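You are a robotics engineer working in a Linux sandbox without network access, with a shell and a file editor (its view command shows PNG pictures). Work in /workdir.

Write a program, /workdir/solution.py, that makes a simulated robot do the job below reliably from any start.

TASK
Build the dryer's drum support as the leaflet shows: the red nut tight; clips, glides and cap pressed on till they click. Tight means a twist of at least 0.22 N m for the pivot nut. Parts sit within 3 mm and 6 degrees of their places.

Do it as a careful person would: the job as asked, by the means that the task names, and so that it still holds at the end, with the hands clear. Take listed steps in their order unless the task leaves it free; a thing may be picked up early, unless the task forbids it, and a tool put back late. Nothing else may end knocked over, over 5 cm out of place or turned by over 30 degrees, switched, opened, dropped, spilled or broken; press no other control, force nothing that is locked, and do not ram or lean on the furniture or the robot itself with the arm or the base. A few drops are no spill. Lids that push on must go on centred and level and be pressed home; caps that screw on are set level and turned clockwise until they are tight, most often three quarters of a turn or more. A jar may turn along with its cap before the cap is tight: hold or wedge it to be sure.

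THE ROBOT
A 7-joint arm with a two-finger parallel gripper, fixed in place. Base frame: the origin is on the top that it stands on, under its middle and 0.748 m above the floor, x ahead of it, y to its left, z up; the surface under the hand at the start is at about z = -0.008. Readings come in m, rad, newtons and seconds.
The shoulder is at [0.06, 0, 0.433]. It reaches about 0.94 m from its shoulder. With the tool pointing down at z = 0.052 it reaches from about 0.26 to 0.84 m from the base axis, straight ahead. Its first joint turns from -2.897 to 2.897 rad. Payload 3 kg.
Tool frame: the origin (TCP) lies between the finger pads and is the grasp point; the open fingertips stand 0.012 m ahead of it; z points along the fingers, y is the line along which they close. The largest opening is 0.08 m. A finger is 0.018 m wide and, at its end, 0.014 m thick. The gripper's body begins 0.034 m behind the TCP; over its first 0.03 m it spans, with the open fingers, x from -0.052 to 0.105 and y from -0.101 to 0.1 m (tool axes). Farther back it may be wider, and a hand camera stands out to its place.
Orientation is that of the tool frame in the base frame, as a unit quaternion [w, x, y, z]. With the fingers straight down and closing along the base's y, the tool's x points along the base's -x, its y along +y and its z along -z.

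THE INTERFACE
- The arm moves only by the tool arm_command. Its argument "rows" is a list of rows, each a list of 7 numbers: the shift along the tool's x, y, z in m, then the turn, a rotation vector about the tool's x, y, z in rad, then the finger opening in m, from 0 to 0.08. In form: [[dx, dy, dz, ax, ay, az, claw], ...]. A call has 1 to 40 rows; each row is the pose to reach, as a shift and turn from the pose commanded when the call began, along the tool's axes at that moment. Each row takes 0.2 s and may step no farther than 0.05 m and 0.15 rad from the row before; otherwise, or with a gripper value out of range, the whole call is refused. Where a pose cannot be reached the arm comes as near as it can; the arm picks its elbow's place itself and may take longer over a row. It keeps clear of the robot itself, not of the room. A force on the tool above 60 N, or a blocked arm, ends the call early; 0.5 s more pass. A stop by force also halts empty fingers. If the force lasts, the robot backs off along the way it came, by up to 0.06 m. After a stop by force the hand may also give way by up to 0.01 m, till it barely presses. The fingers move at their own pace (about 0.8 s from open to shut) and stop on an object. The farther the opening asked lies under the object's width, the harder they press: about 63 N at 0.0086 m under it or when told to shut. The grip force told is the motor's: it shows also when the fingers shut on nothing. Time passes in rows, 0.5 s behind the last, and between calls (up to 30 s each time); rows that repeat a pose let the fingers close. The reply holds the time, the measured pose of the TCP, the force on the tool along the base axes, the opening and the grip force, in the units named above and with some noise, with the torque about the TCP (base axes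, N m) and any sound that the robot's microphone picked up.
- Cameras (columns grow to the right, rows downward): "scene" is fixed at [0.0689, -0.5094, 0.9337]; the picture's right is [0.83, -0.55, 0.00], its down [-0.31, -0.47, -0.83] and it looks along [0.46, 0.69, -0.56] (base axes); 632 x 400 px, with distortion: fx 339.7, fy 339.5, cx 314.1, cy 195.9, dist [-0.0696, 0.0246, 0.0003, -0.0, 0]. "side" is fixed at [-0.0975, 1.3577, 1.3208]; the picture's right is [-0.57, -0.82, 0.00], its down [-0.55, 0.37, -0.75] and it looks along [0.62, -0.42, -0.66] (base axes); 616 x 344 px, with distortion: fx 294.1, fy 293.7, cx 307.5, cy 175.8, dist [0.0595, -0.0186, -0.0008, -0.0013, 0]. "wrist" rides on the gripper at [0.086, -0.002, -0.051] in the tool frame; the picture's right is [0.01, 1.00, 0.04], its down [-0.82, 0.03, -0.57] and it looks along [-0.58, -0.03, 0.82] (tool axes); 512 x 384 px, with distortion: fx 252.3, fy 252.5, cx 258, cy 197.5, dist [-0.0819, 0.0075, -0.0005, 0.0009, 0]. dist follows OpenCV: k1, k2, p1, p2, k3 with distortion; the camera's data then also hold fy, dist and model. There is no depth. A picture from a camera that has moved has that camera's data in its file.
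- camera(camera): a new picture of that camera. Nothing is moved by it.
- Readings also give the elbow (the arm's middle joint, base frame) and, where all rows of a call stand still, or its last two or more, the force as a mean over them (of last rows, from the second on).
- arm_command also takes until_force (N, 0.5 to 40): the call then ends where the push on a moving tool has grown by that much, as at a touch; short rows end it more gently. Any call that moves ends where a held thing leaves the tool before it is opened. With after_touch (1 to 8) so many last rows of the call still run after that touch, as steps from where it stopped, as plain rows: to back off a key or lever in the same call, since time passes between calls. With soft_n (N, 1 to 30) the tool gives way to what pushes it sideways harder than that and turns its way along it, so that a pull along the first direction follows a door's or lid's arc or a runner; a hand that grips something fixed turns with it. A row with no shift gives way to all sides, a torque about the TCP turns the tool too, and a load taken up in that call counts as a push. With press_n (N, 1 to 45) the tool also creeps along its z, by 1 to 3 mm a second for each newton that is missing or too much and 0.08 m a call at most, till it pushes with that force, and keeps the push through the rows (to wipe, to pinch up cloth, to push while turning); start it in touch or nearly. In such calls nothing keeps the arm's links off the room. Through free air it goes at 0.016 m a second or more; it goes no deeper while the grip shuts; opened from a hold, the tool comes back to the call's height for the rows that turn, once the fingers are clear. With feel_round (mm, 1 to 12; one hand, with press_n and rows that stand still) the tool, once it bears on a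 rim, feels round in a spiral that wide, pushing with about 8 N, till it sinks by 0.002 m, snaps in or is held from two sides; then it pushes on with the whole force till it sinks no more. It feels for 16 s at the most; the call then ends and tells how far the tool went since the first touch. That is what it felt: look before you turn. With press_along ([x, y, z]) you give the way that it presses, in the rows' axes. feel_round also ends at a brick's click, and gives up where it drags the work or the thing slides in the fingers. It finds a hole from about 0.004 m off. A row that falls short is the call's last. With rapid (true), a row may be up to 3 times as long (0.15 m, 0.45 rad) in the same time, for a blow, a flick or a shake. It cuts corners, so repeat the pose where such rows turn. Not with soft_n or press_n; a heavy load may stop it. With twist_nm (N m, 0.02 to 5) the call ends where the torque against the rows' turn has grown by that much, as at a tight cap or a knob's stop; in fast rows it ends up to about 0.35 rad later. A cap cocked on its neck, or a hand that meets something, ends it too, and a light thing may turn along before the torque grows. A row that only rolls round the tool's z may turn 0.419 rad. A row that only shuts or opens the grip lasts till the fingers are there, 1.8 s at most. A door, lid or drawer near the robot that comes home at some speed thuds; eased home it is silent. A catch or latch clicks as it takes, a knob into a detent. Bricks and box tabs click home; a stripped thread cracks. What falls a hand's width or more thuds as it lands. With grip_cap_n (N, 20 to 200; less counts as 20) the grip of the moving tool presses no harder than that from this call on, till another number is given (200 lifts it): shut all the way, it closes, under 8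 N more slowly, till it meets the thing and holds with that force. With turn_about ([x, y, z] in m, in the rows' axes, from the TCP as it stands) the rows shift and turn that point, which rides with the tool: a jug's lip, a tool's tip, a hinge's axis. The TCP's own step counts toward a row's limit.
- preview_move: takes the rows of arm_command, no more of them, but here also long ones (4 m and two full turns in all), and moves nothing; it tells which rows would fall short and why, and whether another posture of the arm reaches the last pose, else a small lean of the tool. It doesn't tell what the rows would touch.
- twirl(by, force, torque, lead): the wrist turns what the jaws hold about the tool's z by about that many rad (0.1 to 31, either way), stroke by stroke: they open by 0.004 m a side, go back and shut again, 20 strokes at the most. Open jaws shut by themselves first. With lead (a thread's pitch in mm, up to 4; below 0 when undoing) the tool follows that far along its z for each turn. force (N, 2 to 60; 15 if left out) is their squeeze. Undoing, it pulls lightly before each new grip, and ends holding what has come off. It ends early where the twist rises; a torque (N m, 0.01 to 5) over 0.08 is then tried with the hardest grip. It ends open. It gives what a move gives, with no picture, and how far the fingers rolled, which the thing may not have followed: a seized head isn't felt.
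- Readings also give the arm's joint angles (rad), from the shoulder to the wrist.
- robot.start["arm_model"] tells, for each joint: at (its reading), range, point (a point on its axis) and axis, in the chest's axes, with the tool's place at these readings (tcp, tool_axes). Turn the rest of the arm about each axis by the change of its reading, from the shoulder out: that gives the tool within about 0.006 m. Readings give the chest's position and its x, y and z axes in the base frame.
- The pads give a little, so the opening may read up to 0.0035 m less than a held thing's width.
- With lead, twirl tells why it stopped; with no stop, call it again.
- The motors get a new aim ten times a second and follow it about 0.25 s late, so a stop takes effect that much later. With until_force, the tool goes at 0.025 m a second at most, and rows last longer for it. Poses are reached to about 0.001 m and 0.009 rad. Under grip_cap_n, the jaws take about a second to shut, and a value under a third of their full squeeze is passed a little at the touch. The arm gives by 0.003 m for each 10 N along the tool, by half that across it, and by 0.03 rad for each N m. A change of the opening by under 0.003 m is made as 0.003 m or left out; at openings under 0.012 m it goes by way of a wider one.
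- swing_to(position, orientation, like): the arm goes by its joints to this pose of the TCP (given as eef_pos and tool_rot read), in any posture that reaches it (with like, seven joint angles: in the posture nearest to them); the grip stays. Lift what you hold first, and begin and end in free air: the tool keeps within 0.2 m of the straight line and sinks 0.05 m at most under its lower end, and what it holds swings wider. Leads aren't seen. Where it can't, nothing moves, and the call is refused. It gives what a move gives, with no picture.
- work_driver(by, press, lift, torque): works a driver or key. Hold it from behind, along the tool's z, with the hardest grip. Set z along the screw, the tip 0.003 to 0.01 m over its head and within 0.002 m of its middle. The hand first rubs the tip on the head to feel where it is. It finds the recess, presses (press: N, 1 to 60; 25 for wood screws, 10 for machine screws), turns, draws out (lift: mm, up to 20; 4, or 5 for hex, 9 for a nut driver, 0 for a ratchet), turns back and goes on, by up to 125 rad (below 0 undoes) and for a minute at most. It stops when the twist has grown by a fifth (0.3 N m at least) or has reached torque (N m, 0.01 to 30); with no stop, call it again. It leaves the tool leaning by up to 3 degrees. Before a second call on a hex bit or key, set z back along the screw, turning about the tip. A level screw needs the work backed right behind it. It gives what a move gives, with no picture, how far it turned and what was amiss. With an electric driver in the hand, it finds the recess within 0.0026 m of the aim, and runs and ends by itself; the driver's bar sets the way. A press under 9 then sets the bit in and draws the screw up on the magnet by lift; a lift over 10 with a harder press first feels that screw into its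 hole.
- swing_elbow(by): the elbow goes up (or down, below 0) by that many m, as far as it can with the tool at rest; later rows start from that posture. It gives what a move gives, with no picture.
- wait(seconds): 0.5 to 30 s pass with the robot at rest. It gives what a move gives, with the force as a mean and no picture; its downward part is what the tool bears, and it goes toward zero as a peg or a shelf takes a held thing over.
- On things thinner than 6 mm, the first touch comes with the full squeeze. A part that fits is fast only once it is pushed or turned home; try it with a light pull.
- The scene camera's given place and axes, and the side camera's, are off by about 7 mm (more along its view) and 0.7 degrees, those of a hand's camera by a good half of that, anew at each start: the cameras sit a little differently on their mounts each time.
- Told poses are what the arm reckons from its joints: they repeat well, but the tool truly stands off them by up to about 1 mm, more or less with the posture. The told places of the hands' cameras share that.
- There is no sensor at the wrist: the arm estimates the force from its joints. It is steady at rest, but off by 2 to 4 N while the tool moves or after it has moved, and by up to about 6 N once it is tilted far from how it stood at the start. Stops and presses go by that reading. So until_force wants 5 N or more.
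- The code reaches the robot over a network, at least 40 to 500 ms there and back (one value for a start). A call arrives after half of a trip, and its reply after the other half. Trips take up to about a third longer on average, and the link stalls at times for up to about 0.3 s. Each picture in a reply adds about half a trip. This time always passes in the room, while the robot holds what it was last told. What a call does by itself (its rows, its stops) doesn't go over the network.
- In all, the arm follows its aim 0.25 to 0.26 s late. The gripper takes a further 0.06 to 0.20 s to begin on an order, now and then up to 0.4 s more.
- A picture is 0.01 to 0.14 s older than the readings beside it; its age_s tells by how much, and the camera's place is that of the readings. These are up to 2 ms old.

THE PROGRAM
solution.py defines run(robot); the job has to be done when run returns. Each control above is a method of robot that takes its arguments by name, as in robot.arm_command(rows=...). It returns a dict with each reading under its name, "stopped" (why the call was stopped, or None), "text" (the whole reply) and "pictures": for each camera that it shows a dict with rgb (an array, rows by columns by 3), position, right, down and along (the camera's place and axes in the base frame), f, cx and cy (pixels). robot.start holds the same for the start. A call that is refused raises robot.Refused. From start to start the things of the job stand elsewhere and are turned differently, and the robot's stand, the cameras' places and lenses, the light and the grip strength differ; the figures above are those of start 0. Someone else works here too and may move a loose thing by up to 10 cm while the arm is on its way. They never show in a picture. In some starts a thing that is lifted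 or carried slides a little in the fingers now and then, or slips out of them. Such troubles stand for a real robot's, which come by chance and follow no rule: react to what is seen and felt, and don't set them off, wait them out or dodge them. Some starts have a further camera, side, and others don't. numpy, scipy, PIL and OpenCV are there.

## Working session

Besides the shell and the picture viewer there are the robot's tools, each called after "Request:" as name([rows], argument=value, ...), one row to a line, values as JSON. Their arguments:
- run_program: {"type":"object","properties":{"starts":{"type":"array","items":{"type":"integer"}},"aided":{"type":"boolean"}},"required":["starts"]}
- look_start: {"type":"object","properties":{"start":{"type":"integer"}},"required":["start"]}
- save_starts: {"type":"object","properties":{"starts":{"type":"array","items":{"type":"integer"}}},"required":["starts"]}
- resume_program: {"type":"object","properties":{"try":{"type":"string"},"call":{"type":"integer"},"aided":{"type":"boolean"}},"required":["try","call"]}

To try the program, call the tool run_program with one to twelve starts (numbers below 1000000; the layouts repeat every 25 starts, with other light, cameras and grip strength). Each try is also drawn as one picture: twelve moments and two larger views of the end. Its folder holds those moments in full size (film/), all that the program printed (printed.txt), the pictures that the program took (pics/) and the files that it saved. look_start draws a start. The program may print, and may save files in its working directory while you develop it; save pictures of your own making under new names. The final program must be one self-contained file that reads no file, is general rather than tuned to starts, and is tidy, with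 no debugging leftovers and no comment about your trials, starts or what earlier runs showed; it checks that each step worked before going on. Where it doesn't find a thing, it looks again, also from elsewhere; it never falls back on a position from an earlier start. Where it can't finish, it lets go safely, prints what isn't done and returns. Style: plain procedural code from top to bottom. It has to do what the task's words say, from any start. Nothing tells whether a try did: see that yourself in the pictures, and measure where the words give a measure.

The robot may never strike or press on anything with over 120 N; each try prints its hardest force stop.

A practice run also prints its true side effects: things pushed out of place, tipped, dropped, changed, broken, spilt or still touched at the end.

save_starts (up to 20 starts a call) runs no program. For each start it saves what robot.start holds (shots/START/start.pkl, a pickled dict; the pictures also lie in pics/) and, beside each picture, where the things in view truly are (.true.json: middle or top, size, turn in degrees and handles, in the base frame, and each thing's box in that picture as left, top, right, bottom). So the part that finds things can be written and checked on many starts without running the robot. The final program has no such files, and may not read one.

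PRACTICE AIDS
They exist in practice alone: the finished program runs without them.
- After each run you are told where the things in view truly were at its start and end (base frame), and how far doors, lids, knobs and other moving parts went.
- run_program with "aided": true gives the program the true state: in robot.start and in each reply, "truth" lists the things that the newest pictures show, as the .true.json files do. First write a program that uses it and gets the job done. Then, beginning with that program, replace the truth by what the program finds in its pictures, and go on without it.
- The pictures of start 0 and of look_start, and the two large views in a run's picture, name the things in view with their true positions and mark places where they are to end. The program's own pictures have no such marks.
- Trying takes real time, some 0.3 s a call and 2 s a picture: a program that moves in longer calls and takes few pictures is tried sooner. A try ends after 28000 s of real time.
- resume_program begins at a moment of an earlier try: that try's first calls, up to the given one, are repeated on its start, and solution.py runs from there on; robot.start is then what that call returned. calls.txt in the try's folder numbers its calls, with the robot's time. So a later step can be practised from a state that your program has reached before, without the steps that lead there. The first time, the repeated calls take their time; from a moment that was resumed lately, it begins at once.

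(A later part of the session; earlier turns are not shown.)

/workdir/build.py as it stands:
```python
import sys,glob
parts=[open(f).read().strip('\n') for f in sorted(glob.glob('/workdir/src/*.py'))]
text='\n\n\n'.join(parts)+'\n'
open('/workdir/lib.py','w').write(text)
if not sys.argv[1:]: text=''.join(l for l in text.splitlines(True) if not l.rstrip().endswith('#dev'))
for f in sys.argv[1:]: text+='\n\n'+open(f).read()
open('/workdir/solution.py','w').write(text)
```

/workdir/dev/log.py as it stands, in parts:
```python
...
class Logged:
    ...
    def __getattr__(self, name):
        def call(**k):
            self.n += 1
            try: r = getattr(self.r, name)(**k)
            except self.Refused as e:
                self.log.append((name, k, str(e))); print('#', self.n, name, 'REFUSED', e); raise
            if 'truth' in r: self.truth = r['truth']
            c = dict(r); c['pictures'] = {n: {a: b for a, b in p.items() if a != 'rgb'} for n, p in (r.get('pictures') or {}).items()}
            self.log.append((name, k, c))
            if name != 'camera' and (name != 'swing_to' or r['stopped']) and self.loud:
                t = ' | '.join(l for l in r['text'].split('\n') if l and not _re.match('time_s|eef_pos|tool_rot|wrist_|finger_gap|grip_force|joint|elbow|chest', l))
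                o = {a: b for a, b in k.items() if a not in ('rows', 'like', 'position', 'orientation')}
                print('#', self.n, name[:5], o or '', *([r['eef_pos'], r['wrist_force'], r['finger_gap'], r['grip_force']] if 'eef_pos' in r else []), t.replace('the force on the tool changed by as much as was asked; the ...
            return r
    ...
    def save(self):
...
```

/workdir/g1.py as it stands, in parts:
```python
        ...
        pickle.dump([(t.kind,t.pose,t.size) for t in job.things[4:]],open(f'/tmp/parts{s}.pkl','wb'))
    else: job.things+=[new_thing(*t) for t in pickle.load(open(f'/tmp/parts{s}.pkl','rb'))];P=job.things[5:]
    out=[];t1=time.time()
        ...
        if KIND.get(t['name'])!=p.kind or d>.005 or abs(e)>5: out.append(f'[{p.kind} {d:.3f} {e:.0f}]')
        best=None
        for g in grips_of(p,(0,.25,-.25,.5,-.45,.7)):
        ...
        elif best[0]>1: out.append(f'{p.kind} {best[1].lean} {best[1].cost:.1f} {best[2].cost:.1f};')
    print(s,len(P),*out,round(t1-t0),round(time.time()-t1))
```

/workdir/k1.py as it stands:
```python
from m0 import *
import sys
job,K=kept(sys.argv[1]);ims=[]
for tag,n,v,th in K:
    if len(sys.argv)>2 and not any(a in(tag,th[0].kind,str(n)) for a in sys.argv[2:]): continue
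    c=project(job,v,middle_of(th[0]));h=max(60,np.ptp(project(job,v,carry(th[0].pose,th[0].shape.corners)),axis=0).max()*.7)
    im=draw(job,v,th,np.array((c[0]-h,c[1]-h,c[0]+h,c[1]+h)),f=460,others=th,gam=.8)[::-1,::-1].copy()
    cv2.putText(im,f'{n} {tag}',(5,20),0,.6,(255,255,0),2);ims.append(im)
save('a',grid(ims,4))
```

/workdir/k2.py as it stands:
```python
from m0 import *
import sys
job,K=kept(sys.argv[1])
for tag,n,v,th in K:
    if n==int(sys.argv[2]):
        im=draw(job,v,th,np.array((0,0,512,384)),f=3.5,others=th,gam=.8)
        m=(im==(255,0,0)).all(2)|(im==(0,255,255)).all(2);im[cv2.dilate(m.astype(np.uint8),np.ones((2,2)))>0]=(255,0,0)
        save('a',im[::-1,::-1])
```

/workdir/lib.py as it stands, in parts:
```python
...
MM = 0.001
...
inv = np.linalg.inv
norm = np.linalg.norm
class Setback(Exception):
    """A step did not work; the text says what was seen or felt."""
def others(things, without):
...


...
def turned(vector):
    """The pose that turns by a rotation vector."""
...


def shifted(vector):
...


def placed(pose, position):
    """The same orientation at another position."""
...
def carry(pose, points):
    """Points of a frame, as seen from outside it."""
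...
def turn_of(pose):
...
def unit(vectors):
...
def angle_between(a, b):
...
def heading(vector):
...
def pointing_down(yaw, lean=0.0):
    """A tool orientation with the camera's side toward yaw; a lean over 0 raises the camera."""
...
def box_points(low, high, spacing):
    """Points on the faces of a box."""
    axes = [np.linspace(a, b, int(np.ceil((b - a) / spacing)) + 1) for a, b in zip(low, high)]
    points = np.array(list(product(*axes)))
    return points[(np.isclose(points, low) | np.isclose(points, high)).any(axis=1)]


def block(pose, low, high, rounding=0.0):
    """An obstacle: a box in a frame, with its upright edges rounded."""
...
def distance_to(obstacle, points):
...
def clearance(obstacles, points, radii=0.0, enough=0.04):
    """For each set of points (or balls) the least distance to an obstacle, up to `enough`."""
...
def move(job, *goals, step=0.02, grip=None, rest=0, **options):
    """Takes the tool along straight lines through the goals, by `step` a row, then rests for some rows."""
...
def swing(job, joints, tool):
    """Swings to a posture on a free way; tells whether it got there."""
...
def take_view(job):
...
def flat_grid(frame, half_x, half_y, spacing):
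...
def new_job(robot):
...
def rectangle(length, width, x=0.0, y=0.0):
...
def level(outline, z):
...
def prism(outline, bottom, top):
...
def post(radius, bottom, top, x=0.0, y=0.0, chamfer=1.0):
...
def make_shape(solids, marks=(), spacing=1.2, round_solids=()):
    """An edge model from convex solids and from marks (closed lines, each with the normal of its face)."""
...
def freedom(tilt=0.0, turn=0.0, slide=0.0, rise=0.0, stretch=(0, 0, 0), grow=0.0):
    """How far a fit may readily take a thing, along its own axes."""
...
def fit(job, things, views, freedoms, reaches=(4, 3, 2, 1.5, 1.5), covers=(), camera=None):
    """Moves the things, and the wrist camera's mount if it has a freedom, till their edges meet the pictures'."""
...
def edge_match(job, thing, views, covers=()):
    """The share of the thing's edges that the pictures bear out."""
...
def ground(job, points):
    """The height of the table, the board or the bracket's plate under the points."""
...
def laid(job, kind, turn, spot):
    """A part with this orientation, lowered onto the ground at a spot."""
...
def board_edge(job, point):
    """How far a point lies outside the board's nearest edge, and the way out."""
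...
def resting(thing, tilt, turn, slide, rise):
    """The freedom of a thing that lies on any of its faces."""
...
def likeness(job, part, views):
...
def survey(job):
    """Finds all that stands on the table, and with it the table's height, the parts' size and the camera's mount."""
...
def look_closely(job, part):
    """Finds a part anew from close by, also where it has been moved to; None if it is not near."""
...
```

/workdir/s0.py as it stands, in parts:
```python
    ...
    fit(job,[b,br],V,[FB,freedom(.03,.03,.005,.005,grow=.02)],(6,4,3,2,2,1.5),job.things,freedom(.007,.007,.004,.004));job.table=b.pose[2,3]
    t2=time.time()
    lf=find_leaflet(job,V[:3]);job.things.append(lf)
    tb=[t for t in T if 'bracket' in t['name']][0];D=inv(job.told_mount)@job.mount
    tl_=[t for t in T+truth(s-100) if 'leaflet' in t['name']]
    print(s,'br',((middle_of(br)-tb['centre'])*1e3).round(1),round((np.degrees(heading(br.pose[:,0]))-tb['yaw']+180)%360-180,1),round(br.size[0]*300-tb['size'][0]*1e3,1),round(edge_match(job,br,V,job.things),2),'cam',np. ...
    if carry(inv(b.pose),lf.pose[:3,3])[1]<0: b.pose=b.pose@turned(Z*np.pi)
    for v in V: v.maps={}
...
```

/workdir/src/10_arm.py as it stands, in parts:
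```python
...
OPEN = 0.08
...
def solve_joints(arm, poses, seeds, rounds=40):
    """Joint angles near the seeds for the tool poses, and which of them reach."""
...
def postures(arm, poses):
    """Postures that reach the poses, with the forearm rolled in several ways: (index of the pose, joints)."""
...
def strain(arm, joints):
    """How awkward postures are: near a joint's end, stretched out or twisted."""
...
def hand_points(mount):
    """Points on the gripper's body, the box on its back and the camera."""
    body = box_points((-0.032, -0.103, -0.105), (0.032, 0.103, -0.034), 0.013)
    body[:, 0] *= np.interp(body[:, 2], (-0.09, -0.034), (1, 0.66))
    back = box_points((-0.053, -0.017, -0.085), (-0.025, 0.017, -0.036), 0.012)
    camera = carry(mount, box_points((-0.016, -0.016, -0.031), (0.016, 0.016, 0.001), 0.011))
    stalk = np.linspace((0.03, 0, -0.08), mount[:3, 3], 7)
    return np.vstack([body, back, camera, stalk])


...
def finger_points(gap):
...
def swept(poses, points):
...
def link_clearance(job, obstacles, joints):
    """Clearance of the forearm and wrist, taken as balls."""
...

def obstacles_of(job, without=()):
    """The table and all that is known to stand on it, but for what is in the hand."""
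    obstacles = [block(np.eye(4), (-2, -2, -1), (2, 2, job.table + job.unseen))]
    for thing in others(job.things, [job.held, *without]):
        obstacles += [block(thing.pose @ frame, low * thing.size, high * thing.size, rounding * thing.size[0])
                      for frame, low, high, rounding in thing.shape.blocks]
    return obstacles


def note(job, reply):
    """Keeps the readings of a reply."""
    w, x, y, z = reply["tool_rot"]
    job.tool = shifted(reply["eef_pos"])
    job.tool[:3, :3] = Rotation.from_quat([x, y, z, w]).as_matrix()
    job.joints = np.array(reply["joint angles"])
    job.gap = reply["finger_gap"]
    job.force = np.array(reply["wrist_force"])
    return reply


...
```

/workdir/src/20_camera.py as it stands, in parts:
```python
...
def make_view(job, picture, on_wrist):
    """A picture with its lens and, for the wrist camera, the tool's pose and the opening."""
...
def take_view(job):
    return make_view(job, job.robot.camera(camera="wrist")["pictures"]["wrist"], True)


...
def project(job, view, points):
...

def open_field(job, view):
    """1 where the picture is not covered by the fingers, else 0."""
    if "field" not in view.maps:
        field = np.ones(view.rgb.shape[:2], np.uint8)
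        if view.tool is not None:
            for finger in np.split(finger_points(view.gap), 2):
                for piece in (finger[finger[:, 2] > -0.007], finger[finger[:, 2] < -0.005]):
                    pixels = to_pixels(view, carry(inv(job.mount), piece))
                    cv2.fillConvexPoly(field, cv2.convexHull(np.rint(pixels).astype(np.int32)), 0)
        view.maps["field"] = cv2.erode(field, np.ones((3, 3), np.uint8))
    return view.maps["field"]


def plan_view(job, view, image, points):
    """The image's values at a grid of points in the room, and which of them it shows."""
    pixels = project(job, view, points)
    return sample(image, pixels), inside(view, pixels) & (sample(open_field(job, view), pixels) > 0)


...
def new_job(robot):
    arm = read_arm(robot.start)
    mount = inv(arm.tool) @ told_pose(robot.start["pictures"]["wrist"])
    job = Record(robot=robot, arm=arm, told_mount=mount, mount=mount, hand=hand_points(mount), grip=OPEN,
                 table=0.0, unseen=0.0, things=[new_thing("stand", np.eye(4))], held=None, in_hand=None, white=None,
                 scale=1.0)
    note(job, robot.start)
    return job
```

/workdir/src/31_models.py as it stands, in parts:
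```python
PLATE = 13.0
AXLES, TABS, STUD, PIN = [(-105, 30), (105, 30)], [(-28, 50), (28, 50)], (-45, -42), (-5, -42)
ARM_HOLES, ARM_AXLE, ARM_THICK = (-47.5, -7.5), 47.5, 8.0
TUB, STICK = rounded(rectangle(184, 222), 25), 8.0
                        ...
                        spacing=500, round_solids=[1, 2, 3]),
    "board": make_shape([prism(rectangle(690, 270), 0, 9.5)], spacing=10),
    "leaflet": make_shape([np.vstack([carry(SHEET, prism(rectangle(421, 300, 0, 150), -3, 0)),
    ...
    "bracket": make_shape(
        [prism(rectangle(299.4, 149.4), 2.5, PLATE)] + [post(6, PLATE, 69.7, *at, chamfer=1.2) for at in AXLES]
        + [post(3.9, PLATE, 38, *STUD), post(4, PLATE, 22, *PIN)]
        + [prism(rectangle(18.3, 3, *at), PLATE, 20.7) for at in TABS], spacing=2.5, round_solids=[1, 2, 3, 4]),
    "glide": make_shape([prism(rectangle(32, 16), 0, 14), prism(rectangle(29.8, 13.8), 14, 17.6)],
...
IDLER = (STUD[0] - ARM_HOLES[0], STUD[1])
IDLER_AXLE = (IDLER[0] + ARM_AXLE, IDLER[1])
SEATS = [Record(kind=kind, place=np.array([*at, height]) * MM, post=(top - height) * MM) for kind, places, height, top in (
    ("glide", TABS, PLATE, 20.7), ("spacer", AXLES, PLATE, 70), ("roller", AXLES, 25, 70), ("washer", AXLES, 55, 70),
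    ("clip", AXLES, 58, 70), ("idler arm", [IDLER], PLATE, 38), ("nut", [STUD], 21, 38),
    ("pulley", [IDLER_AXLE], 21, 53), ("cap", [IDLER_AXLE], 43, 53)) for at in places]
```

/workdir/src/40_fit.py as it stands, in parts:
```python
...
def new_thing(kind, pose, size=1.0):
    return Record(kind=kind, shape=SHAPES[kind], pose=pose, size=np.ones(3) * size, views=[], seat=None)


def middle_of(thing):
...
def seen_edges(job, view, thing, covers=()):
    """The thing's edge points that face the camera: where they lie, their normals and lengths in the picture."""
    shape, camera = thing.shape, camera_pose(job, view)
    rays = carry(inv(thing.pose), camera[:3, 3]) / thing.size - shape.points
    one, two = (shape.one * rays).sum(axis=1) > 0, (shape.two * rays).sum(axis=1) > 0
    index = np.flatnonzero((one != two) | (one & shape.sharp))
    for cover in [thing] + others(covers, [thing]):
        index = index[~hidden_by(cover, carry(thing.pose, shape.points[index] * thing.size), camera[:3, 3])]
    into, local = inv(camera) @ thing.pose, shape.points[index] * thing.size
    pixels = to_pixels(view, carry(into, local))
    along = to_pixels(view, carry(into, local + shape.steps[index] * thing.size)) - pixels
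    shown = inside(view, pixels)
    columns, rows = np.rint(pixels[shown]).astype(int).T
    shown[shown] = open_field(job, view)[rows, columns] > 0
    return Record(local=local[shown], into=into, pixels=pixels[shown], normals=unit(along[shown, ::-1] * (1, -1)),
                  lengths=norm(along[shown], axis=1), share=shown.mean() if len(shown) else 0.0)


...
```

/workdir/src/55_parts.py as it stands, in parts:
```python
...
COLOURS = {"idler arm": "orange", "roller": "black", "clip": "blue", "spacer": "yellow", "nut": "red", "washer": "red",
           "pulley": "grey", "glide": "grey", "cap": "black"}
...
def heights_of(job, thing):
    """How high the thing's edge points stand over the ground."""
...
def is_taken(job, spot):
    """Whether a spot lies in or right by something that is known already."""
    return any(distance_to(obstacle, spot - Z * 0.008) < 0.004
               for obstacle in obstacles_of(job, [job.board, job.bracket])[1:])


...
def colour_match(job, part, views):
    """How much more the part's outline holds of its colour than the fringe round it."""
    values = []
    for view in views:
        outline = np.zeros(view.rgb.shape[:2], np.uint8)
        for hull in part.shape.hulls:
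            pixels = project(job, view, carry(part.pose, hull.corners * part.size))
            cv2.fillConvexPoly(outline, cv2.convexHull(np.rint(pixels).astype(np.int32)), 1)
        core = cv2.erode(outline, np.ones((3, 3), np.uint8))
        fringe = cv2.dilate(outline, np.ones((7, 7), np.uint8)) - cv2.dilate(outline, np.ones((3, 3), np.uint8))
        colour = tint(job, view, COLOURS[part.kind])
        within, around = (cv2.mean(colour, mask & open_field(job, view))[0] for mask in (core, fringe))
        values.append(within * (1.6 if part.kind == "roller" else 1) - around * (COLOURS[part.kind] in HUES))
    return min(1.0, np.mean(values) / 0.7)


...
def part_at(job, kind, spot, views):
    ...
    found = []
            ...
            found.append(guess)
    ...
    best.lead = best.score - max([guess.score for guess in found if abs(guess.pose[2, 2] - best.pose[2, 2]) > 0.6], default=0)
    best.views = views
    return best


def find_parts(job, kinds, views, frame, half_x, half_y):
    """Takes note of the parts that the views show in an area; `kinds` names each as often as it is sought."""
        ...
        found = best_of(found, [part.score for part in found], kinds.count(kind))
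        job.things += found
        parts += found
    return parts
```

```bash
cd /workdir && python3 - <<'E'
p='src/31_models.py';s=open(p).read()
s=s.replace('PLATE = 13.0','PLATE = 14.0').replace('rectangle(299.4, 149.4), 2.5, PLATE)','rectangle(299.4, 149.4), 3.4, PLATE - 0.1)').replace('post(6, PLATE, 69.7,','post(6, PLATE, 70.2,').replace('post(3.9, PLATE, 38, *STUD), post(4, PLATE, 22, *PIN)','post(3.9, PLATE, 38.6, *STUD), post(4, PLATE, 25.5, *PIN)').replace('PLATE, 20.7) for','PLATE, 23.6) for')
a=s.index('    ("glide", TABS')
s=s[:a]+'''    ("glide", TABS, PLATE, 24), ("spacer", AXLES, PLATE, 70), ("roller", AXLES, 26, 70), ("washer", AXLES, 56, 70),
    ("clip", AXLES, 59, 70), ("idler arm", [IDLER], PLATE, 39), ("nut", [STUD], 22, 39),
    ("pulley", [IDLER_AXLE], 22, 54), ("cap", [IDLER_AXLE], 44, 54)) for at in places]
'''
s=s.replace('''    "board":''','''    "finger": make_shape([prism(rectangle(18, 14, 0, 7.5), -6, 10),
                          np.vstack([level(rectangle(18, 7, 0, 12), -5), level(rectangle(21, 9, 0, 22.5), -22)]),
                          prism(rectangle(22, 15, 0, 19.5), -42, -21)], spacing=50),
    "board":''')
open(p,'w').write(s)

p='src/20_camera.py';s=open(p).read()
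a=s.index('def open_field');b=s.index('def plan_view')
s=s[:a]+'''def fingers_in(view):
    sides = () if view.tool is None else (0, np.pi)
    return [new_thing("finger", view.tool @ turned(Z * side) @ shifted(Y * view.gap / 2)) for side in sides]


def outline_of(job, view, things):
    """1 where the picture shows one of the things, else 0."""
    outline = np.zeros(view.rgb.shape[:2], np.uint8)
    for thing in things:
        for hull in thing.shape.hulls:
            pixels = project(job, view, carry(thing.pose, hull.corners * thing.size))
            cv2.fillConvexPoly(outline, cv2.convexHull(np.rint(pixels).astype(np.int32)), 1)
    return outline


def open_field(job, view):
    """1 where the picture is not covered by the fingers, else 0."""
    if "field" not in view.maps:
        view.maps["field"] = 1 - cv2.dilate(outline_of(job, view, fingers_in(view)), np.ones((7, 7), np.uint8))
    return view.maps["field"]


'''+s[b:]
s=s.replace('''    return make_view(job, job.robot.camera(camera="wrist")["pictures"]["wrist"], True)
''','''    view = make_view(job, job.robot.camera(camera="wrist")["pictures"]["wrist"], True)
    job.tool = view.tool
    return view
''')
open(p,'w').write(s)

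p='src/40_fit.py';s=open(p).read()
s=s.replace('''    for cover in [thing] + others(covers, [thing]):
''','''    for cover in [thing] + others(covers, [thing]) + (fingers_in(view) if thing.gripped else []):
''').replace('''    columns, rows = np.rint(pixels[shown]).astype(int).T
    shown[shown] = open_field(job, view)[rows, columns] > 0
''','''    if not thing.gripped:
        columns, rows = np.rint(pixels[shown]).astype(int).T
        shown[shown] = open_field(job, view)[rows, columns] > 0
''').replace('views=[], seat=None)','seat=None, gripped=False)')
open(p,'w').write(s)

p='src/55_parts.py';s=open(p).read()
a=s.index('        outline = np.zeros(view');b=s.index('        core = ')
s=s[:a]+'        outline = outline_of(job, view, [part])\n'+s[b:]
s=s.replace('    best.views = views\n','')
s=s.replace('''        job.things += found
''','''        job.things += found + [new_thing("stick", placed(job.board.pose, part.pose[:3, 3] - Z * STICK * MM))
                               for part in found if lies_on_new_stick(job, part)]
''').replace('''def find_parts(''','''def lies_on_new_stick(job, part):
    sticks = [thing for thing in job.things if thing.kind == "stick" and norm(middle_of(thing) - middle_of(part)) < 0.02]
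    return part.kind == "washer" and heights_of(job, part).min() > STICK * MM / 2 and not sticks


def find_parts(''').replace('''    return any(distance_to(obstacle, spot - Z * 0.008) < 0.004
               for obstacle in obstacles_of(job, [job.board, job.bracket])[1:])''','''    low = [thing for thing in job.things if thing.kind in ("board", "bracket", "stick")]
    return any(distance_to(obstacle, spot - Z * 0.008) < 0.004 for obstacle in obstacles_of(job, low)[1:])''')
open(p,'w').write(s)

p='src/10_arm.py';s=open(p).read()
s=s.replace('''def obstacles_of(job, without=()):''','''def blocks_of(thing):
    return [block(thing.pose @ frame, low * thing.size, high * thing.size, rounding * thing.size[0])
            for frame, low, high, rounding in thing.shape.blocks]


def obstacles_of(job, without=()):''')
a=s.index('    obstacles = [block(np.eye(4), (-2');b=s.index('def note(')
s=s[:a]+'''    table = block(np.eye(4), (-2, -2, -1), (2, 2, job.table + job.unseen))
    return sum(map(blocks_of, others(job.things, [job.held, *without])), [table])


'''+s[b:]
s=s.replace('''    stalk = np.linspace((0.03, 0, -0.08), mount[:3, 3], 7)
    return np.vstack([body, back, camera, stalk])''','''    palm = box_points((-0.016, -0.096, -0.034), (0.016, 0.096, -0.034), 0.009)
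    stalk = np.linspace((0.03, 0, -0.08), mount[:3, 3], 7)
    return np.vstack([body, palm, back, camera, stalk])''')
s=s.replace("np.linspace(a, b, int(np.ceil((b - a) / spacing)) + 1)","np.linspace(a, b, int(np.ceil((b - a) / spacing)) + 1)")
open(p,'w').write(s)
E
cat > src/60_plan.py <<'E'
# ---------------------------------------------------------------- planning grips

def turns_about_z(count):
    return np.array([turned(Z * 2 * np.pi * k / count) for k in range(count)])


def hold(point, width, side=0.0, spare=4, cost=0.0):
    """Where a part can be held, in mm: the point between the pads, and how much less deep will also do."""
    return Record(point=np.array(point) * MM, width=width * MM, side=side, spare=spare, cost=cost)


ALIKE = {kind: turns_about_z({"glide": 2, "clip": 3, "idler arm": 1}.get(kind, 24)) for kind in COLOURS}
HOLDS = {
    "glide": [hold((0, 0, 9), 16, spare=6), hold((0, 0, 9), 32, np.pi / 2, spare=6, cost=0.4)],
    "spacer": [hold((0, 0, 8), 22, spare=6)],
    "roller": [hold((0, 0, 26), 26), hold((0, 0, 10), 74, cost=3)],
    "washer": [hold((0, 0, 3.5), 28, spare=4)],
    "clip": [hold((3.3, 0, 7.5), 26.9, side) for side in (np.pi / 2, -np.pi / 2)],
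    "idler arm": [hold((x, 0, 7.5), 28, side, cost=abs(x + 5) / 25 + (side == 0)) for x in (-5, 14, -25) for side in (np.pi, 0)]
    + [hold((ARM_AXLE, 0, 26), 10, side, spare=0, cost=5) for side in np.arange(12) * np.pi / 6],
    "nut": [hold((0, 0, 11), 30, spare=6)],
    "pulley": [hold((0, 0, 13), 52, spare=6)],
    "cap": [hold((0, 0, 8.5), 20, spare=6)],
}
PAD = 0.006
APPROACH = 0.055
DETOUR = 4.0
LET_DROP = {"spacer": 0.018}


def gaps_for(job, part, grip, width):
    """The openings, widest first, at which the hand keeps clear of the part itself; `grip` is in the part's frame."""
    own = blocks_of(new_thing(part.kind, np.eye(4), part.size))
    if clearance(own, swept(grip[None], job.hand))[0] < 2 * MM:
        return []
    gaps = sorted({min(OPEN, width + more) for more in (0.016, 0.009, 0.004)}, reverse=True)
    return [gap for gap in gaps if clearance(own, swept(grip[None], finger_points(gap)))[0] > 0.4 * MM]


def grips_of(job, part):
    """Ways to take a part as it lies, the squarest first; each has the tool poses that the part's symmetry allows."""
    skews = (0,) if len(ALIKE[part.kind]) > 3 else (0, 0.2, -0.2, 0.4, -0.4)
    choices = [(at.cost + 2.5 * abs(lean) + 0.3 * back + 8 * (abs(roll) + abs(skew)), at, lean, roll, skew, back)
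               for at, lean, roll, skew in product(HOLDS[part.kind], np.arange(-18, 18) * np.pi / 18,
                                                   (0, 0.13, -0.13, 0.26, -0.26, 0.4, -0.4), skews)
               for back in range(0, at.spare + 1, 2)]
    for cost, at, lean, roll, skew, back in sorted(choices, key=lambda choice: choice[0] + DETOUR * any(choice[3:5])):
        grip = (shifted(at.point * part.size) @ pointing_down(at.side + skew) @ turned(X * roll) @ turned(Y * lean)
                @ shifted(-Z * (PAD + back * MM)))
        tools = part.pose @ ALIKE[part.kind] @ grip
        tools = tools[(tools[:, 2, 2] < -0.6) & (np.abs(tools[:, 2, 1]) < 0.42)]
        if len(tools):
            # A leaning finger takes the part with its lower corner.
            corner = shifted(X * 0.005 * np.clip(tools[:, 2, 0].mean() / 0.35, -1, 1))
            gaps = gaps_for(job, part, grip @ corner, at.width * job.scale)
            if gaps:
                yield Record(in_hand=inv(grip @ corner), tools=tools @ corner, gaps=gaps, width=at.width * job.scale,
                             square=not (roll or skew), cost=cost)


def best_access(job, tools, starts, gaps, obstacles):
    """The best of these tool poses that the hand can go to in a straight line from its start, or None."""
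    rooms = np.array([clearance(obstacles, swept(tools, finger_points(gap)), enough=MM) > 0.4 * MM for gap in gaps])
    stretch = norm(tools[:, :3, 3] - 0.21 * tools[:, :3, 2] - job.arm.shoulder, axis=1)
    room = np.where(rooms.any(axis=0) & (stretch < 0.815), 0.015, 0)
    for share in (0, 0.3, 0.65, 1):
        free = np.flatnonzero(room > 3 * MM)
        if not len(free):
            return None
        poses = tools[free] + share * (starts[free] - tools[free])
        room[free] = np.minimum(room[free], clearance(obstacles, swept(poses, job.hand), enough=0.015))
    index, joints = postures(job.arm, tools[free])
    if not len(index):
        return None
    index = free[index]
    before, reached = solve_joints(job.arm, starts[index], joints)
    room, narrower = np.minimum(room[index], link_clearance(job, obstacles, joints)), rooms.argmax(axis=0)[index]
    costs = (np.maximum(strain(job.arm, joints), strain(job.arm, before)) + 0.4 * narrower
             + 1.5 * (1 - room / 0.015) ** 2 + 0.05 * np.abs(before - job.joints).max(axis=1))
    for failed in job.failed:
        costs += 3 * (np.abs(before - failed).max(axis=1) < 0.2)
    costs[~reached | (room < 3 * MM)] = np.inf
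    best = np.argmin(costs)
    if costs[best] == np.inf:
        return None
    return Record(tool=tools[index[best]], start=starts[index[best]], joints=before[best], cost=costs[best],
                  gap=gaps[narrower[best]])


def seat_pose(job, seat):
    """The place of a part in the room; what goes on the idler arm follows the arm as it sits."""
    arms = [thing for thing in job.things if thing.kind == "idler arm" and thing.seat]
    if arms and seat.kind in ("pulley", "cap"):
        return arms[0].pose @ shifted((seat.place - arms[0].seat.place) * job.scale)
    return job.bracket.pose @ shifted(seat.place * job.scale)


def seat_access(job, part, seat, in_hand, width):
    """The best way to bring a part that is held like this to its place, or None."""
    pose = seat_pose(job, seat)
    tools, starts = (pose @ shifted(Z * height) @ ALIKE[part.kind] @ inv(in_hand)
                     for height in (LET_DROP.get(part.kind, 0.0) + MM, seat.post * job.scale + 0.02))
    return best_access(job, tools, starts, [min(OPEN, width + more) for more in (0.012, 0.005)], obstacles_of(job, [part]))


def plan_taking(job, part, seat):
    """The best way to take a part, if possible such that it can go straight to its place."""
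    obstacles, best = obstacles_of(job, [part]), None
    for grip in grips_of(job, part):
        if best and grip.cost + DETOUR * (not grip.square) > best.cost - 0.2:
            break
        access = best_access(job, grip.tools, grip.tools @ shifted(-Z * APPROACH), grip.gaps, obstacles)
        if access:
            onward = grip.square and seat_access(job, part, seat, grip.in_hand, grip.width)
            access.direct, access.width = bool(onward and onward.cost < DETOUR), grip.width
            access.why = round(grip.cost, 1), round(access.cost, 1), onward and round(onward.cost, 1), round(np.degrees(np.arctan2(grip.in_hand[0, 2], -grip.in_hand[2, 2])))  #dev
            access.cost += grip.cost + (onward.cost if access.direct else DETOUR)
            best = access if not best or access.cost < best.cost else best
    if not best:
        raise Setback(f"there is no room to take the {part.kind}")
    return best
E
sed -i 's/scale=1.0)/scale=1.0, failed=[])/' src/20_camera.py
python3 - <<'E'
s=open('/workdir/g1.py').read()
a=s.index('        best=None');b=s.index('    print(s,len(P)')
s=s[:a]+'''        t2=time.time()
        try:
            a=plan_taking(job,p,[x for x in SEATS if x.kind==p.kind][0])
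            if a.cost>1.8: out.append(f'{p.kind}'+(f'({t["tilt"]})' if t['tilt'] else '')+' '+' '.join(map(str,a.why))+(f' {time.time()-t2:.0f}s' if time.time()-t2>3 else '')+';')
        except Setback: out.append(f'{p.kind} NONE {p.pose[:2,3].round(2)} {t["tilt"]} {time.time()-t2:.0f}s;')
'''+s[b:]
s=s.replace("P=job.things[5:]","P=[t for t in job.things if t.kind in COLOURS]")
open('/workdir/g1.py','w').write(s)
E
python3 build.py; python3 s0.py >/dev/null; rm /tmp/parts*; cat > both.sh <<'E'
export OMP_NUM_THREADS=1 OPENBLAS_NUM_THREADS=1
python3 $1 100 101 102 103 104 105 106 107 > /tmp/a 2>&1 & python3 $1 109 110 112 113 114 119 120 121 > /tmp/b 2>&1; wait; cat /tmp/a /tmp/b
E
sh both.sh g1.py
```

```text
100 14 clip 1.5 0.4 0.2 20; spacer 2.8 0.5 False 0; spacer 1.3 1.0 0.1 30; washer 2.3 0.9 0.1 40; washer 2.5 1.1 0.1 30; 15 3
101 14 clip NONE [0.12 0.24] 0 5s; washer 1.3 1.1 0.1 30; [glide 0.001 90] glide 2.6 0.4 None -50; cap(180) 6.7 0.2 None -140; 15 10
102 14 spacer 2.5 1.5 0.0 30; glide 1.3 0.2 0.9 20; glide 4.1 1.3 False -20 3s; cap NONE [0.18 0.09] 0 2s; 15 7
103 14 washer 1.7 0.1 0.1 40; washer 2.3 0.9 0.1 40; 11 3
104 13 spacer 0.4 1.1 0.4 10; washer NONE [0.18 0.15] 0 2s; 27 5
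105 14 spacer 1.9 0.7 0.1 30; spacer 1.3 0.5 0.1 30; glide(90) 2.6 0.4 None -50; glide 0.9 0.6 0.6 -20; 13 3
106 14 11 1
107 14 [idler arm 0.005 -16] idler arm(21) 2.9 1.0 0.3 -20; spacer(90) 5.5 1.1 False -60; washer 1.3 0.6 0.1 30; [cap 0.001 -180] 22 4
109 14 clip 1.5 0.2 0.2 -20; washer 1.3 0.6 0.1 30; 17 2
110 14 clip 1.5 0.3 0.1 20; clip(36) 3.8 0.8 False 50; washer 1.3 0.5 0.1 30; washer 2.9 1.1 False 30; 10 5
112 14 clip 0.4 1.8 0.1 10; washer 1.3 0.8 0.2 30; 18 3
113 14 clip 1.7 1.0 0.1 40; glide 2.1 0.6 0.8 40; 12 3
114 14 clip(28) 1.9 0.8 0.2 -30; clip(29) 2.1 0.1 0.1 -20; spacer NONE [0.35 0.24] 0 2s; glide(90) 3.6 0.3 None -60; 15 5
119 14 spacer 1.9 0.3 0.1 30; [glide 0.001 90] glide 5.4 1.6 False -50; cap 1.3 0.6 0.1 30; 19 4
120 14 idler arm 5.0 0.1 0.1 0; clip 1.9 1.4 0.1 30; spacer 1.3 0.5 0.1 30; washer 1.3 0.7 0.0 30; washer 1.3 0.7 0.0 30; 16 3
121 14 clip 1.9 0.3 0.0 30; washer 1.7 0.2 0.0 40; glide(90) 3.0 0.3 None -60; 23 3
```

```bash
cd /workdir && cat > src/70_handle.py <<'E'
# ---------------------------------------------------------------- handling parts

PRESSED = ("glide", "clip", "cap")


def nearest_alike(kind, pose, like):
    """The pose, turned as the part's symmetry allows to come nearest to another."""
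    if len(ALIKE[kind]) > 3:
        return pose @ turned(Z * heading((inv(pose) @ like)[:3, 0]))
    return min(pose @ ALIKE[kind], key=lambda one: norm(turn_of(inv(one) @ like)))


def go_to(job, access):
    if not swing(job, access.joints, access.start):
        job.failed.append(access.joints)
        raise Setback("the arm found no free way")


def look_in_hand(job, view):
    """Finds how the held part sits in the fingers."""
    part = job.held
    part.pose = view.tool @ job.in_hand
    fit(job, [part], [view], [freedom(0.02, 0.03, 0.001, 0.0002)], (7, 5, 3, 2, 1.5))
    keep(job, "hand", view, [part], inv(view.tool) @ part.pose @ inv(job.in_hand))  #dev
    job.in_hand = inv(view.tool) @ part.pose


def take(job, part, access):
    """Grips a part and lifts it."""
    if abs(job.gap - access.gap) > MM:
        move(job, grip=access.gap, rest=1)
    go_to(job, access)
    view, planned = take_view(job), part.pose
    fit(job, [part], [view], [resting(part, 0.005, 0.05, 0.003, 0.0005)], (6, 4, 3, 2, 1.5), job.things)
    keep(job, "pre", view, [part], inv(planned) @ part.pose)  #dev
    if likeness(job, part, [view]) < 0.4:
        raise Setback(f"the {part.kind} is no longer where it was")
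    tool = part.pose @ inv(planned) @ access.tool
    if move(job, tool @ shifted(-Z * 0.035), tool, step=0.01, until_force=10)["stopped"]:
        if norm(job.tool[:3, 3] - tool[:3, 3]) > 0.004:
            raise Setback(f"the hand met something on its way to the {part.kind}")
    tell("at", inv(tool) @ job.tool)  #dev
    move(job, grip=0, rest=2)
    job.held, job.in_hand, part.gripped = part, inv(job.tool) @ part.pose, True
    if abs(job.gap - access.width + 0.001) > 0.005:
        raise Setback(f"the fingers did not close on the {part.kind}")
    move(job, shifted(Z * 0.012) @ job.tool @ shifted(-Z * 0.01), access.start, step=0.015)
    look_in_hand(job, take_view(job))


def let_go(job, gap, away):
    """Opens the fingers and draws the hand back."""
    part = job.held
    part.pose, part.gripped, job.held = job.tool @ job.in_hand, False, None
    move(job, grip=gap, rest=2)
    move(job, away)


def free_spots(job, part):
    """Level places within easy reach that have room all round, the best first."""
    spots = flat_grid(job.board.pose @ shifted(Z * 0.025), 0.46, 0.22, 0.02).reshape(-1, 3)
    spots = spots[[abs(board_edge(job, spot)[0]) > part.shape.radius + 0.025 for spot in spots]]
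    obstacles = obstacles_of(job, [job.board])[1:]
    room = clearance(obstacles, spots[:, None] - Z * 0.01, enough=0.1) - part.shape.radius
    above = clearance(obstacles, spots[:, None] + Z * 0.05, enough=0.14)
    out = norm((spots - job.arm.shoulder)[:, :2], axis=1)
    costs = (8 * np.maximum(0, np.abs(out - 0.5) - 0.12) - 30 * np.minimum(room, 0.06) - 15 * above
             + norm(spots - job.tool[:3, 3], axis=1))
    return spots[room > 0.02][np.argsort(costs[room > 0.02])][:12:4]


def put_down(job):
    """Sets the held part down at a free spot, as nearly upright as the hand can lean."""
    part, obstacles = job.held, obstacles_of(job)
    hanging = pointing_down(0) @ job.in_hand
    axis, angle = unit(np.cross(hanging[:3, 2], Z)), angle_between(hanging[:3, 2], Z)
    for turn, spot in product(np.append(np.arange(min(angle, 0.9), 0, -0.08), 0), free_spots(job, part)):
        pose = laid(job, part.kind, turned(axis * turn) @ hanging, spot).pose
        tips = carry(pose @ inv(job.in_hand), finger_points(min(OPEN, job.gap + 0.012)))
        lift = max(0.0, (ground(job, tips) - tips[:, 2]).max() + MM)
        tools = shifted(spot + Z * lift) @ turns_about_z(16) @ shifted(-spot) @ pose @ inv(job.in_hand)
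        access = best_access(job, tools, shifted(Z * APPROACH) @ tools, [min(OPEN, job.gap + 0.012)], obstacles)
        if access and access.cost < 2:
            break
    else:
        raise Setback(f"there is no room to put the {part.kind} down")
    print("   down", np.degrees([angle, turn]).round(), spot.round(3), round(lift, 4))  #dev
    go_to(job, access)
    move(job, access.tool, step=0.01, until_force=7)
    let_go(job, access.gap, access.start)


def refit_bracket(job, view):
    """Fits the bracket to a close view; what sits on it goes along."""
    before = job.bracket.pose
    fit(job, [job.bracket], [view], [freedom(0.003, 0.01, 0.002, 0.0005)], (6, 4, 3, 2, 1.5), job.things)
    for part in job.things:
        if part.seat:
            part.pose = job.bracket.pose @ inv(before) @ part.pose
    keep(job, "bracket", view, [job.bracket], inv(before) @ job.bracket.pose)  #dev


def push(job, force, rows=8, **options):
    """Presses along the bracket's posts."""
    along = -job.tool[:3, :3].T @ job.bracket.pose[:3, 2]
    return move(job, rest=rows, press_n=force, press_along=along.tolist(), **options)


def set_in(job, seat, access):
    part, post = job.held, seat.post * job.scale
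    go_to(job, access)
    view = take_view(job)
    look_in_hand(job, view)
    refit_bracket(job, view)
    home = nearest_alike(part.kind, seat_pose(job, seat), part.pose)

    def tool_at(height):
        return home @ shifted(Z * height) @ inv(job.in_hand)

    def height():
        tell("off", inv(home) @ job.tool @ job.in_hand)  #dev
        return (inv(home) @ job.tool @ job.in_hand)[2, 3]

    move(job, tool_at(post + 0.012), tool_at(post + 0.004), step=0.006)
    height()  #dev
    lowest = LET_DROP.get(part.kind, -0.001)
    move(job, tool_at(post + 0.002), tool_at(lowest), step=0.004, until_force=7)
    if part.kind in PRESSED:
        height()  #dev
        if "heard" not in push(job, 30, feel_round=3)["text"]:
            height()  #dev
            push(job, 45)
            push(job, 2, 5)
    elif part.kind == "nut":
        height()  #dev
        push(job, 8, feel_round=3)
        for _ in range(5):
            height()  #dev
            reply = note(job, job.robot.twirl(by=25, force=20, torque=0.35, lead=1.25))
            if reply["stopped"]:
                break
    elif height() > lowest + 0.005:
        push(job, 8, feel_round=3)
    height()  #dev
    let_go(job, access.gap, shifted(home[:3, 2] * 0.055) @ job.tool)
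    view, part.pose, part.seat = take_view(job), home, seat
    refit_bracket(job, view)
    fit(job, [part], [view], [freedom(0.02, 0.03, 0.001, 0.002)], (6, 4, 3, 2, 1.5), job.things)
    keep(job, "after", view, [part], inv(nearest_alike(part.kind, seat_pose(job, seat), part.pose)) @ part.pose)  #dev
E
cat > src/80_job.py <<'E'
# ---------------------------------------------------------------- the job

def put_on(job, seat):
    for _ in range(5):
        try:
            loose = [thing for thing in job.things if thing.kind == seat.kind and not thing.seat]
            part = look_closely(job, min(loose, key=lambda thing: norm(thing.pose[:3, 3] - job.tool[:3, 3])))
            access = plan_taking(job, part, seat)
            print("   plan", *access.why)  #dev
            take(job, part, access)
            onward = access.direct and seat_access(job, part, seat, job.in_hand, access.width)
            if onward:
                return set_in(job, seat, onward)
            put_down(job)
        except Setback as setback:
            print(setback)
            if job.held:
                let_go(job, min(OPEN, job.gap + 0.012), shifted(Z * 0.05) @ job.tool)
            else:
                move(job, shifted(Z * 0.05) @ job.tool)


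def run(robot):
    robot = Logged(robot)  #dev
    job = new_job(robot)
    try:
        survey(job)
        for seat in SEATS:
            mark(job, seat)  #dev
            put_on(job, seat)
    finally:  #dev
        robot.save()  #dev
E
python3 - <<'E'
p='/workdir/dev/log.py';s=open(p).read()
s+='''        pickle.dump(KEEP, open('keep.pkl', 'wb')); pickle.dump(MARKS, open('marks.pkl', 'wb'))
KEEP = []; MARKS = []
def tell(tag, d, *more):
    print('  ', tag, *(f'{x:.1f}' for x in d[:3, 3] * 1e3), '|', *(f'{x:.1f}' for x in np.degrees(turn_of(d))), *more)
def keep(job, tag, v, th, d):
    KEEP.append((tag, job.robot.n, v.tool, v.gap, job.mount, [(t.kind, t.pose, t.size) for t in th]))
    tell(f'{tag}@{job.robot.n}', d, f'm{edge_match(job, th[0], [v], job.things):.2f}')
def mark(job, seat):
    print('=====', seat.kind, 'call', job.robot.n, 'cpu', round(time.process_time()))
    MARKS.append((job.robot.n, job.mount, job.table, job.white, job.scale, [(t.kind, t.pose, t.size, [k for k, x in enumerate(SEATS) if x is t.seat]) for t in job.things]))
'''
s=s.replace("t = ' | '.join(l for l in r['text'].split('\\n') if l and not _re.match('time_s|","t = ' | '.join(l for l in r['text'].split('\\n') if l and not _re.match('mean force|time_s|")
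s=s.replace("                print('#', self.n, name[:5], o or '', *([r['eef_pos'], r['wrist_force'], r['finger_gap'], r['grip_force']]","                if t or 'press_n' in o or r.get('finger_gap') != self.__dict__.get('g'): self.g = r.get('finger_gap'); o.pop('press_along', 0); print('#', self.n, name[:5], *o.values(), *([r['wrist_force'], r['finger_gap'], r['grip_force']]")
open(p,'w').write(s)
E
python3 build.py dev/log.py
```

```text
(no output)
```

Request:
run_program(starts=[106])

```text
start 106: the program ran to its end; ended at 718 s after 285 calls; force stops 0; side effects: none; picture: runs/009_start106/film.png
truly, at the start (base frame, m): drum support bracket middle [0.544, 0.038, 0.039], turned 176.0 degrees; idler arm middle [0.469, -0.147, 0.025], turned 110.0 degrees; idler pulley middle [0.356, -0.023, 0.016], turned 135.0 degrees; brass spacer middle [0.821, -0.248, 0.001], turned 157.0 degrees; drum roller middle [0.593, -0.245, 0.02], turned 3.0 degrees; fiber washer middle [0.791, -0.185, 0.015], turned 121.0 degrees; brass spacer middle [0.726, -0.196, 0.011], turned 149.0 degrees; drum roller middle [0.772, -0.028, 0.017], turned 2.0 degrees; fiber washer middle [0.829, -0.131, 0.015], turned 151.0 degrees; pivot nut middle [0.319, 0.032, 0.014], turned 89.0 degrees; axle cap middle [0.348, 0.177, 0.013], turned 164.0 degrees; triangle clip middle [0.245, -0.022, 0.01], turned -31.0 degrees; drum glide middle [0.329, 0.212, 0.014], turned -58.0 degrees; triangle clip middle [0.227, 0.058, 0.01], turned -113.0 degrees; drum glide middle [0.355, 0.116, 0.014], turned -54.0 degrees; green work board middle [0.521, -0.061, 0.005], turned 149.0 degrees
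truly, at the end (base frame, m): drum support bracket middle [0.544, 0.038, 0.039], turned 176.0 degrees; idler arm middle [0.543, 0.077, 0.038], turned 177.0 degrees; idler pulley middle [0.498, 0.079, 0.037], turned 160.0 degrees; drum roller middle [0.642, 0.002, 0.045], turned 41.0 degrees; fiber washer middle [0.642, 0.002, 0.061], turned 129.0 degrees; drum roller middle [0.441, 0.016, 0.045], turned -35.0 degrees; fiber washer middle [0.442, 0.015, 0.061], turned 136.0 degrees; pivot nut middle [0.589, 0.075, 0.035], turned -122.0 degrees; axle cap middle [0.498, 0.08, 0.056], turned 160.0 degrees; triangle clip middle [0.639, 0.003, 0.067], turned 85.0 degrees; drum glide middle [0.514, -0.008, 0.028], turned -4.0 degrees; triangle clip middle [0.443, 0.013, 0.067], turned -156.0 degrees; drum glide middle [0.567, -0.012, 0.028], turned 176.0 degrees; green work board middle [0.522, -0.061, 0.005], turned 149.0 degrees; drum support leaflet middle [0.41, -0.358, 0.128], turned 159.0 degrees
.1 0.0 -0.0 m0.81
   off -0.5 -0.1 20.0 | 0.0 0.1 -0.0
# 244 arm_c 7 [-1.4, -0.3, 1.2] 0.0278 38.4 stopped in row 6: TOUCH
   off -0.3 0.2 6.6 | -0.1 -0.2 -0.0
# 245 arm_c 8 3 [-1.4, -3.0, 7.5] 0.0277 38.3 the tool went since the first touch: [0.0007, 0.0014, -0.0023]
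   off -1.7 -0.3 3.9 | -0.7 -1.5 -0.8
# 246 twirl 25 20 0.35 1.25 [-1.0, -1.1, -1.6] 0.0432 0.0 fingers rolled: 19.548 | strokes: 7
   off 0.1 0.1 1.8 | -2.5 0.8 138.8
# 247 twirl 25 20 0.35 1.25 [-2.4, 0.3, -0.9] 0.0435 0.1 fingers rolled: 13.073 | strokes: 8 | stopped: the twist at the wrist rose to the torque asked for
   off 0.6 0.2 -1.5 | -0.7 -1.3 11.5
# 248 arm_c [-2.5, 0.5, -1.2] 0.0406 0.0 
   bracket@250 -0.3 0.6 0.3 | 0.0 -0.0 0.1 m0.85
   after@250 -0.1 0.1 0.8 | 0.0 -0.1 0.0 m0.86
===== pulley call 250 cpu 34
   closely pulley 1 [ 0.3568 -0.0225  0.0163] [ 0. -0.  1.] 0.96 0.75
   plan 0.0 0.2 0.0 0
# 254 arm_c [0.3, -1.3, -2.2] 0.0656 0.1 
   pre@256 -0.2 -0.4 0.0 | 0.0 -0.0 0.0 m0.81
   at -0.5 0.2 0.6 | 0.0 0.1 -0.1
# 258 arm_c [-0.7, 0.3, 1.7] 0.0485 37.4 
   hand@260 -0.0 0.2 0.0 | -0.1 0.1 -0.0 m0.72
   hand@263 -0.2 -0.0 0.1 | -0.0 -0.1 0.3 m0.73
   bracket@263 0.1 -1.0 -0.1 | -0.0 0.1 0.1 m0.97
   off 0.5 -0.3 35.0 | -0.1 -0.2 -0.1
# 265 arm_c 7 [-0.9, -0.2, 1.5] 0.0485 38.1 stopped in row 10: TOUCH
   off -0.2 -0.1 -0.1 | 0.3 -0.1 0.0
   off -0.2 -0.1 -0.1 | 0.3 -0.1 0.0
# 266 arm_c [-1.3, 0.3, 0.3] 0.0614 0.0 
   bracket@268 -0.2 0.2 -0.0 | 0.0 -0.0 -0.0 m0.95
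   after@268 -0.7 0.4 0.3 | -0.0 0.5 0.0 m0.67
===== cap call 268 cpu 35
   closely cap 1 [0.3479 0.1768 0.0124] [ 0. -0.  1.] 0.81 0.22
   plan 0.0 0.1 0.0 0
# 271 arm_c [1.3, -1.1, -1.8] 0.0355 0.0 
   pre@273 0.6 -0.9 0.3 | -0.0 0.0 -0.1 m0.87
   at -0.9 -0.6 0.5 | -0.0 -0.0 -0.1
# 275 arm_c [-0.8, -0.5, -0.4] 0.0179 38.6 
   hand@277 -0.4 -0.8 -0.1 | -0.3 1.1 -0.0 m0.65
   hand@279 0.1 -0.1 -0.1 | -0.3 0.2 0.0 m0.61
   bracket@279 0.7 1.4 -0.5 | 0.1 0.0 -0.2 m0.72
   off 1.7 -1.0 13.1 | -0.0 -0.1 0.0
# 281 arm_c 7 [0.1, -1.2, 1.9] 0.0179 38.0 stopped in row 5: TOUCH
   off 0.4 0.1 1.8 | -0.0 -0.1 0.0
# 282 arm_c 30 3 [-2.3, -2.5, -0.5] 0.0179 37.7 the tool went since the first touch: [0.0004, 0.0005, -0.0011] | heard: snap | stopped in row 8: it sank and bears again, or is held from two sides; the commanded pose is now the measured one
   off 0.9 0.5 0.4 | -0.4 -0.0 -0.7
# 283 arm_c [-0.3, -0.7, 0.1] 0.0309 0.2 
   bracket@285 -0.1 0.0 -0.3 | -0.1 0.0 -0.1 m0.77
   after@285 0.3 0.7 1.1 | -0.2 -0.0 -0.0 m0.92
```

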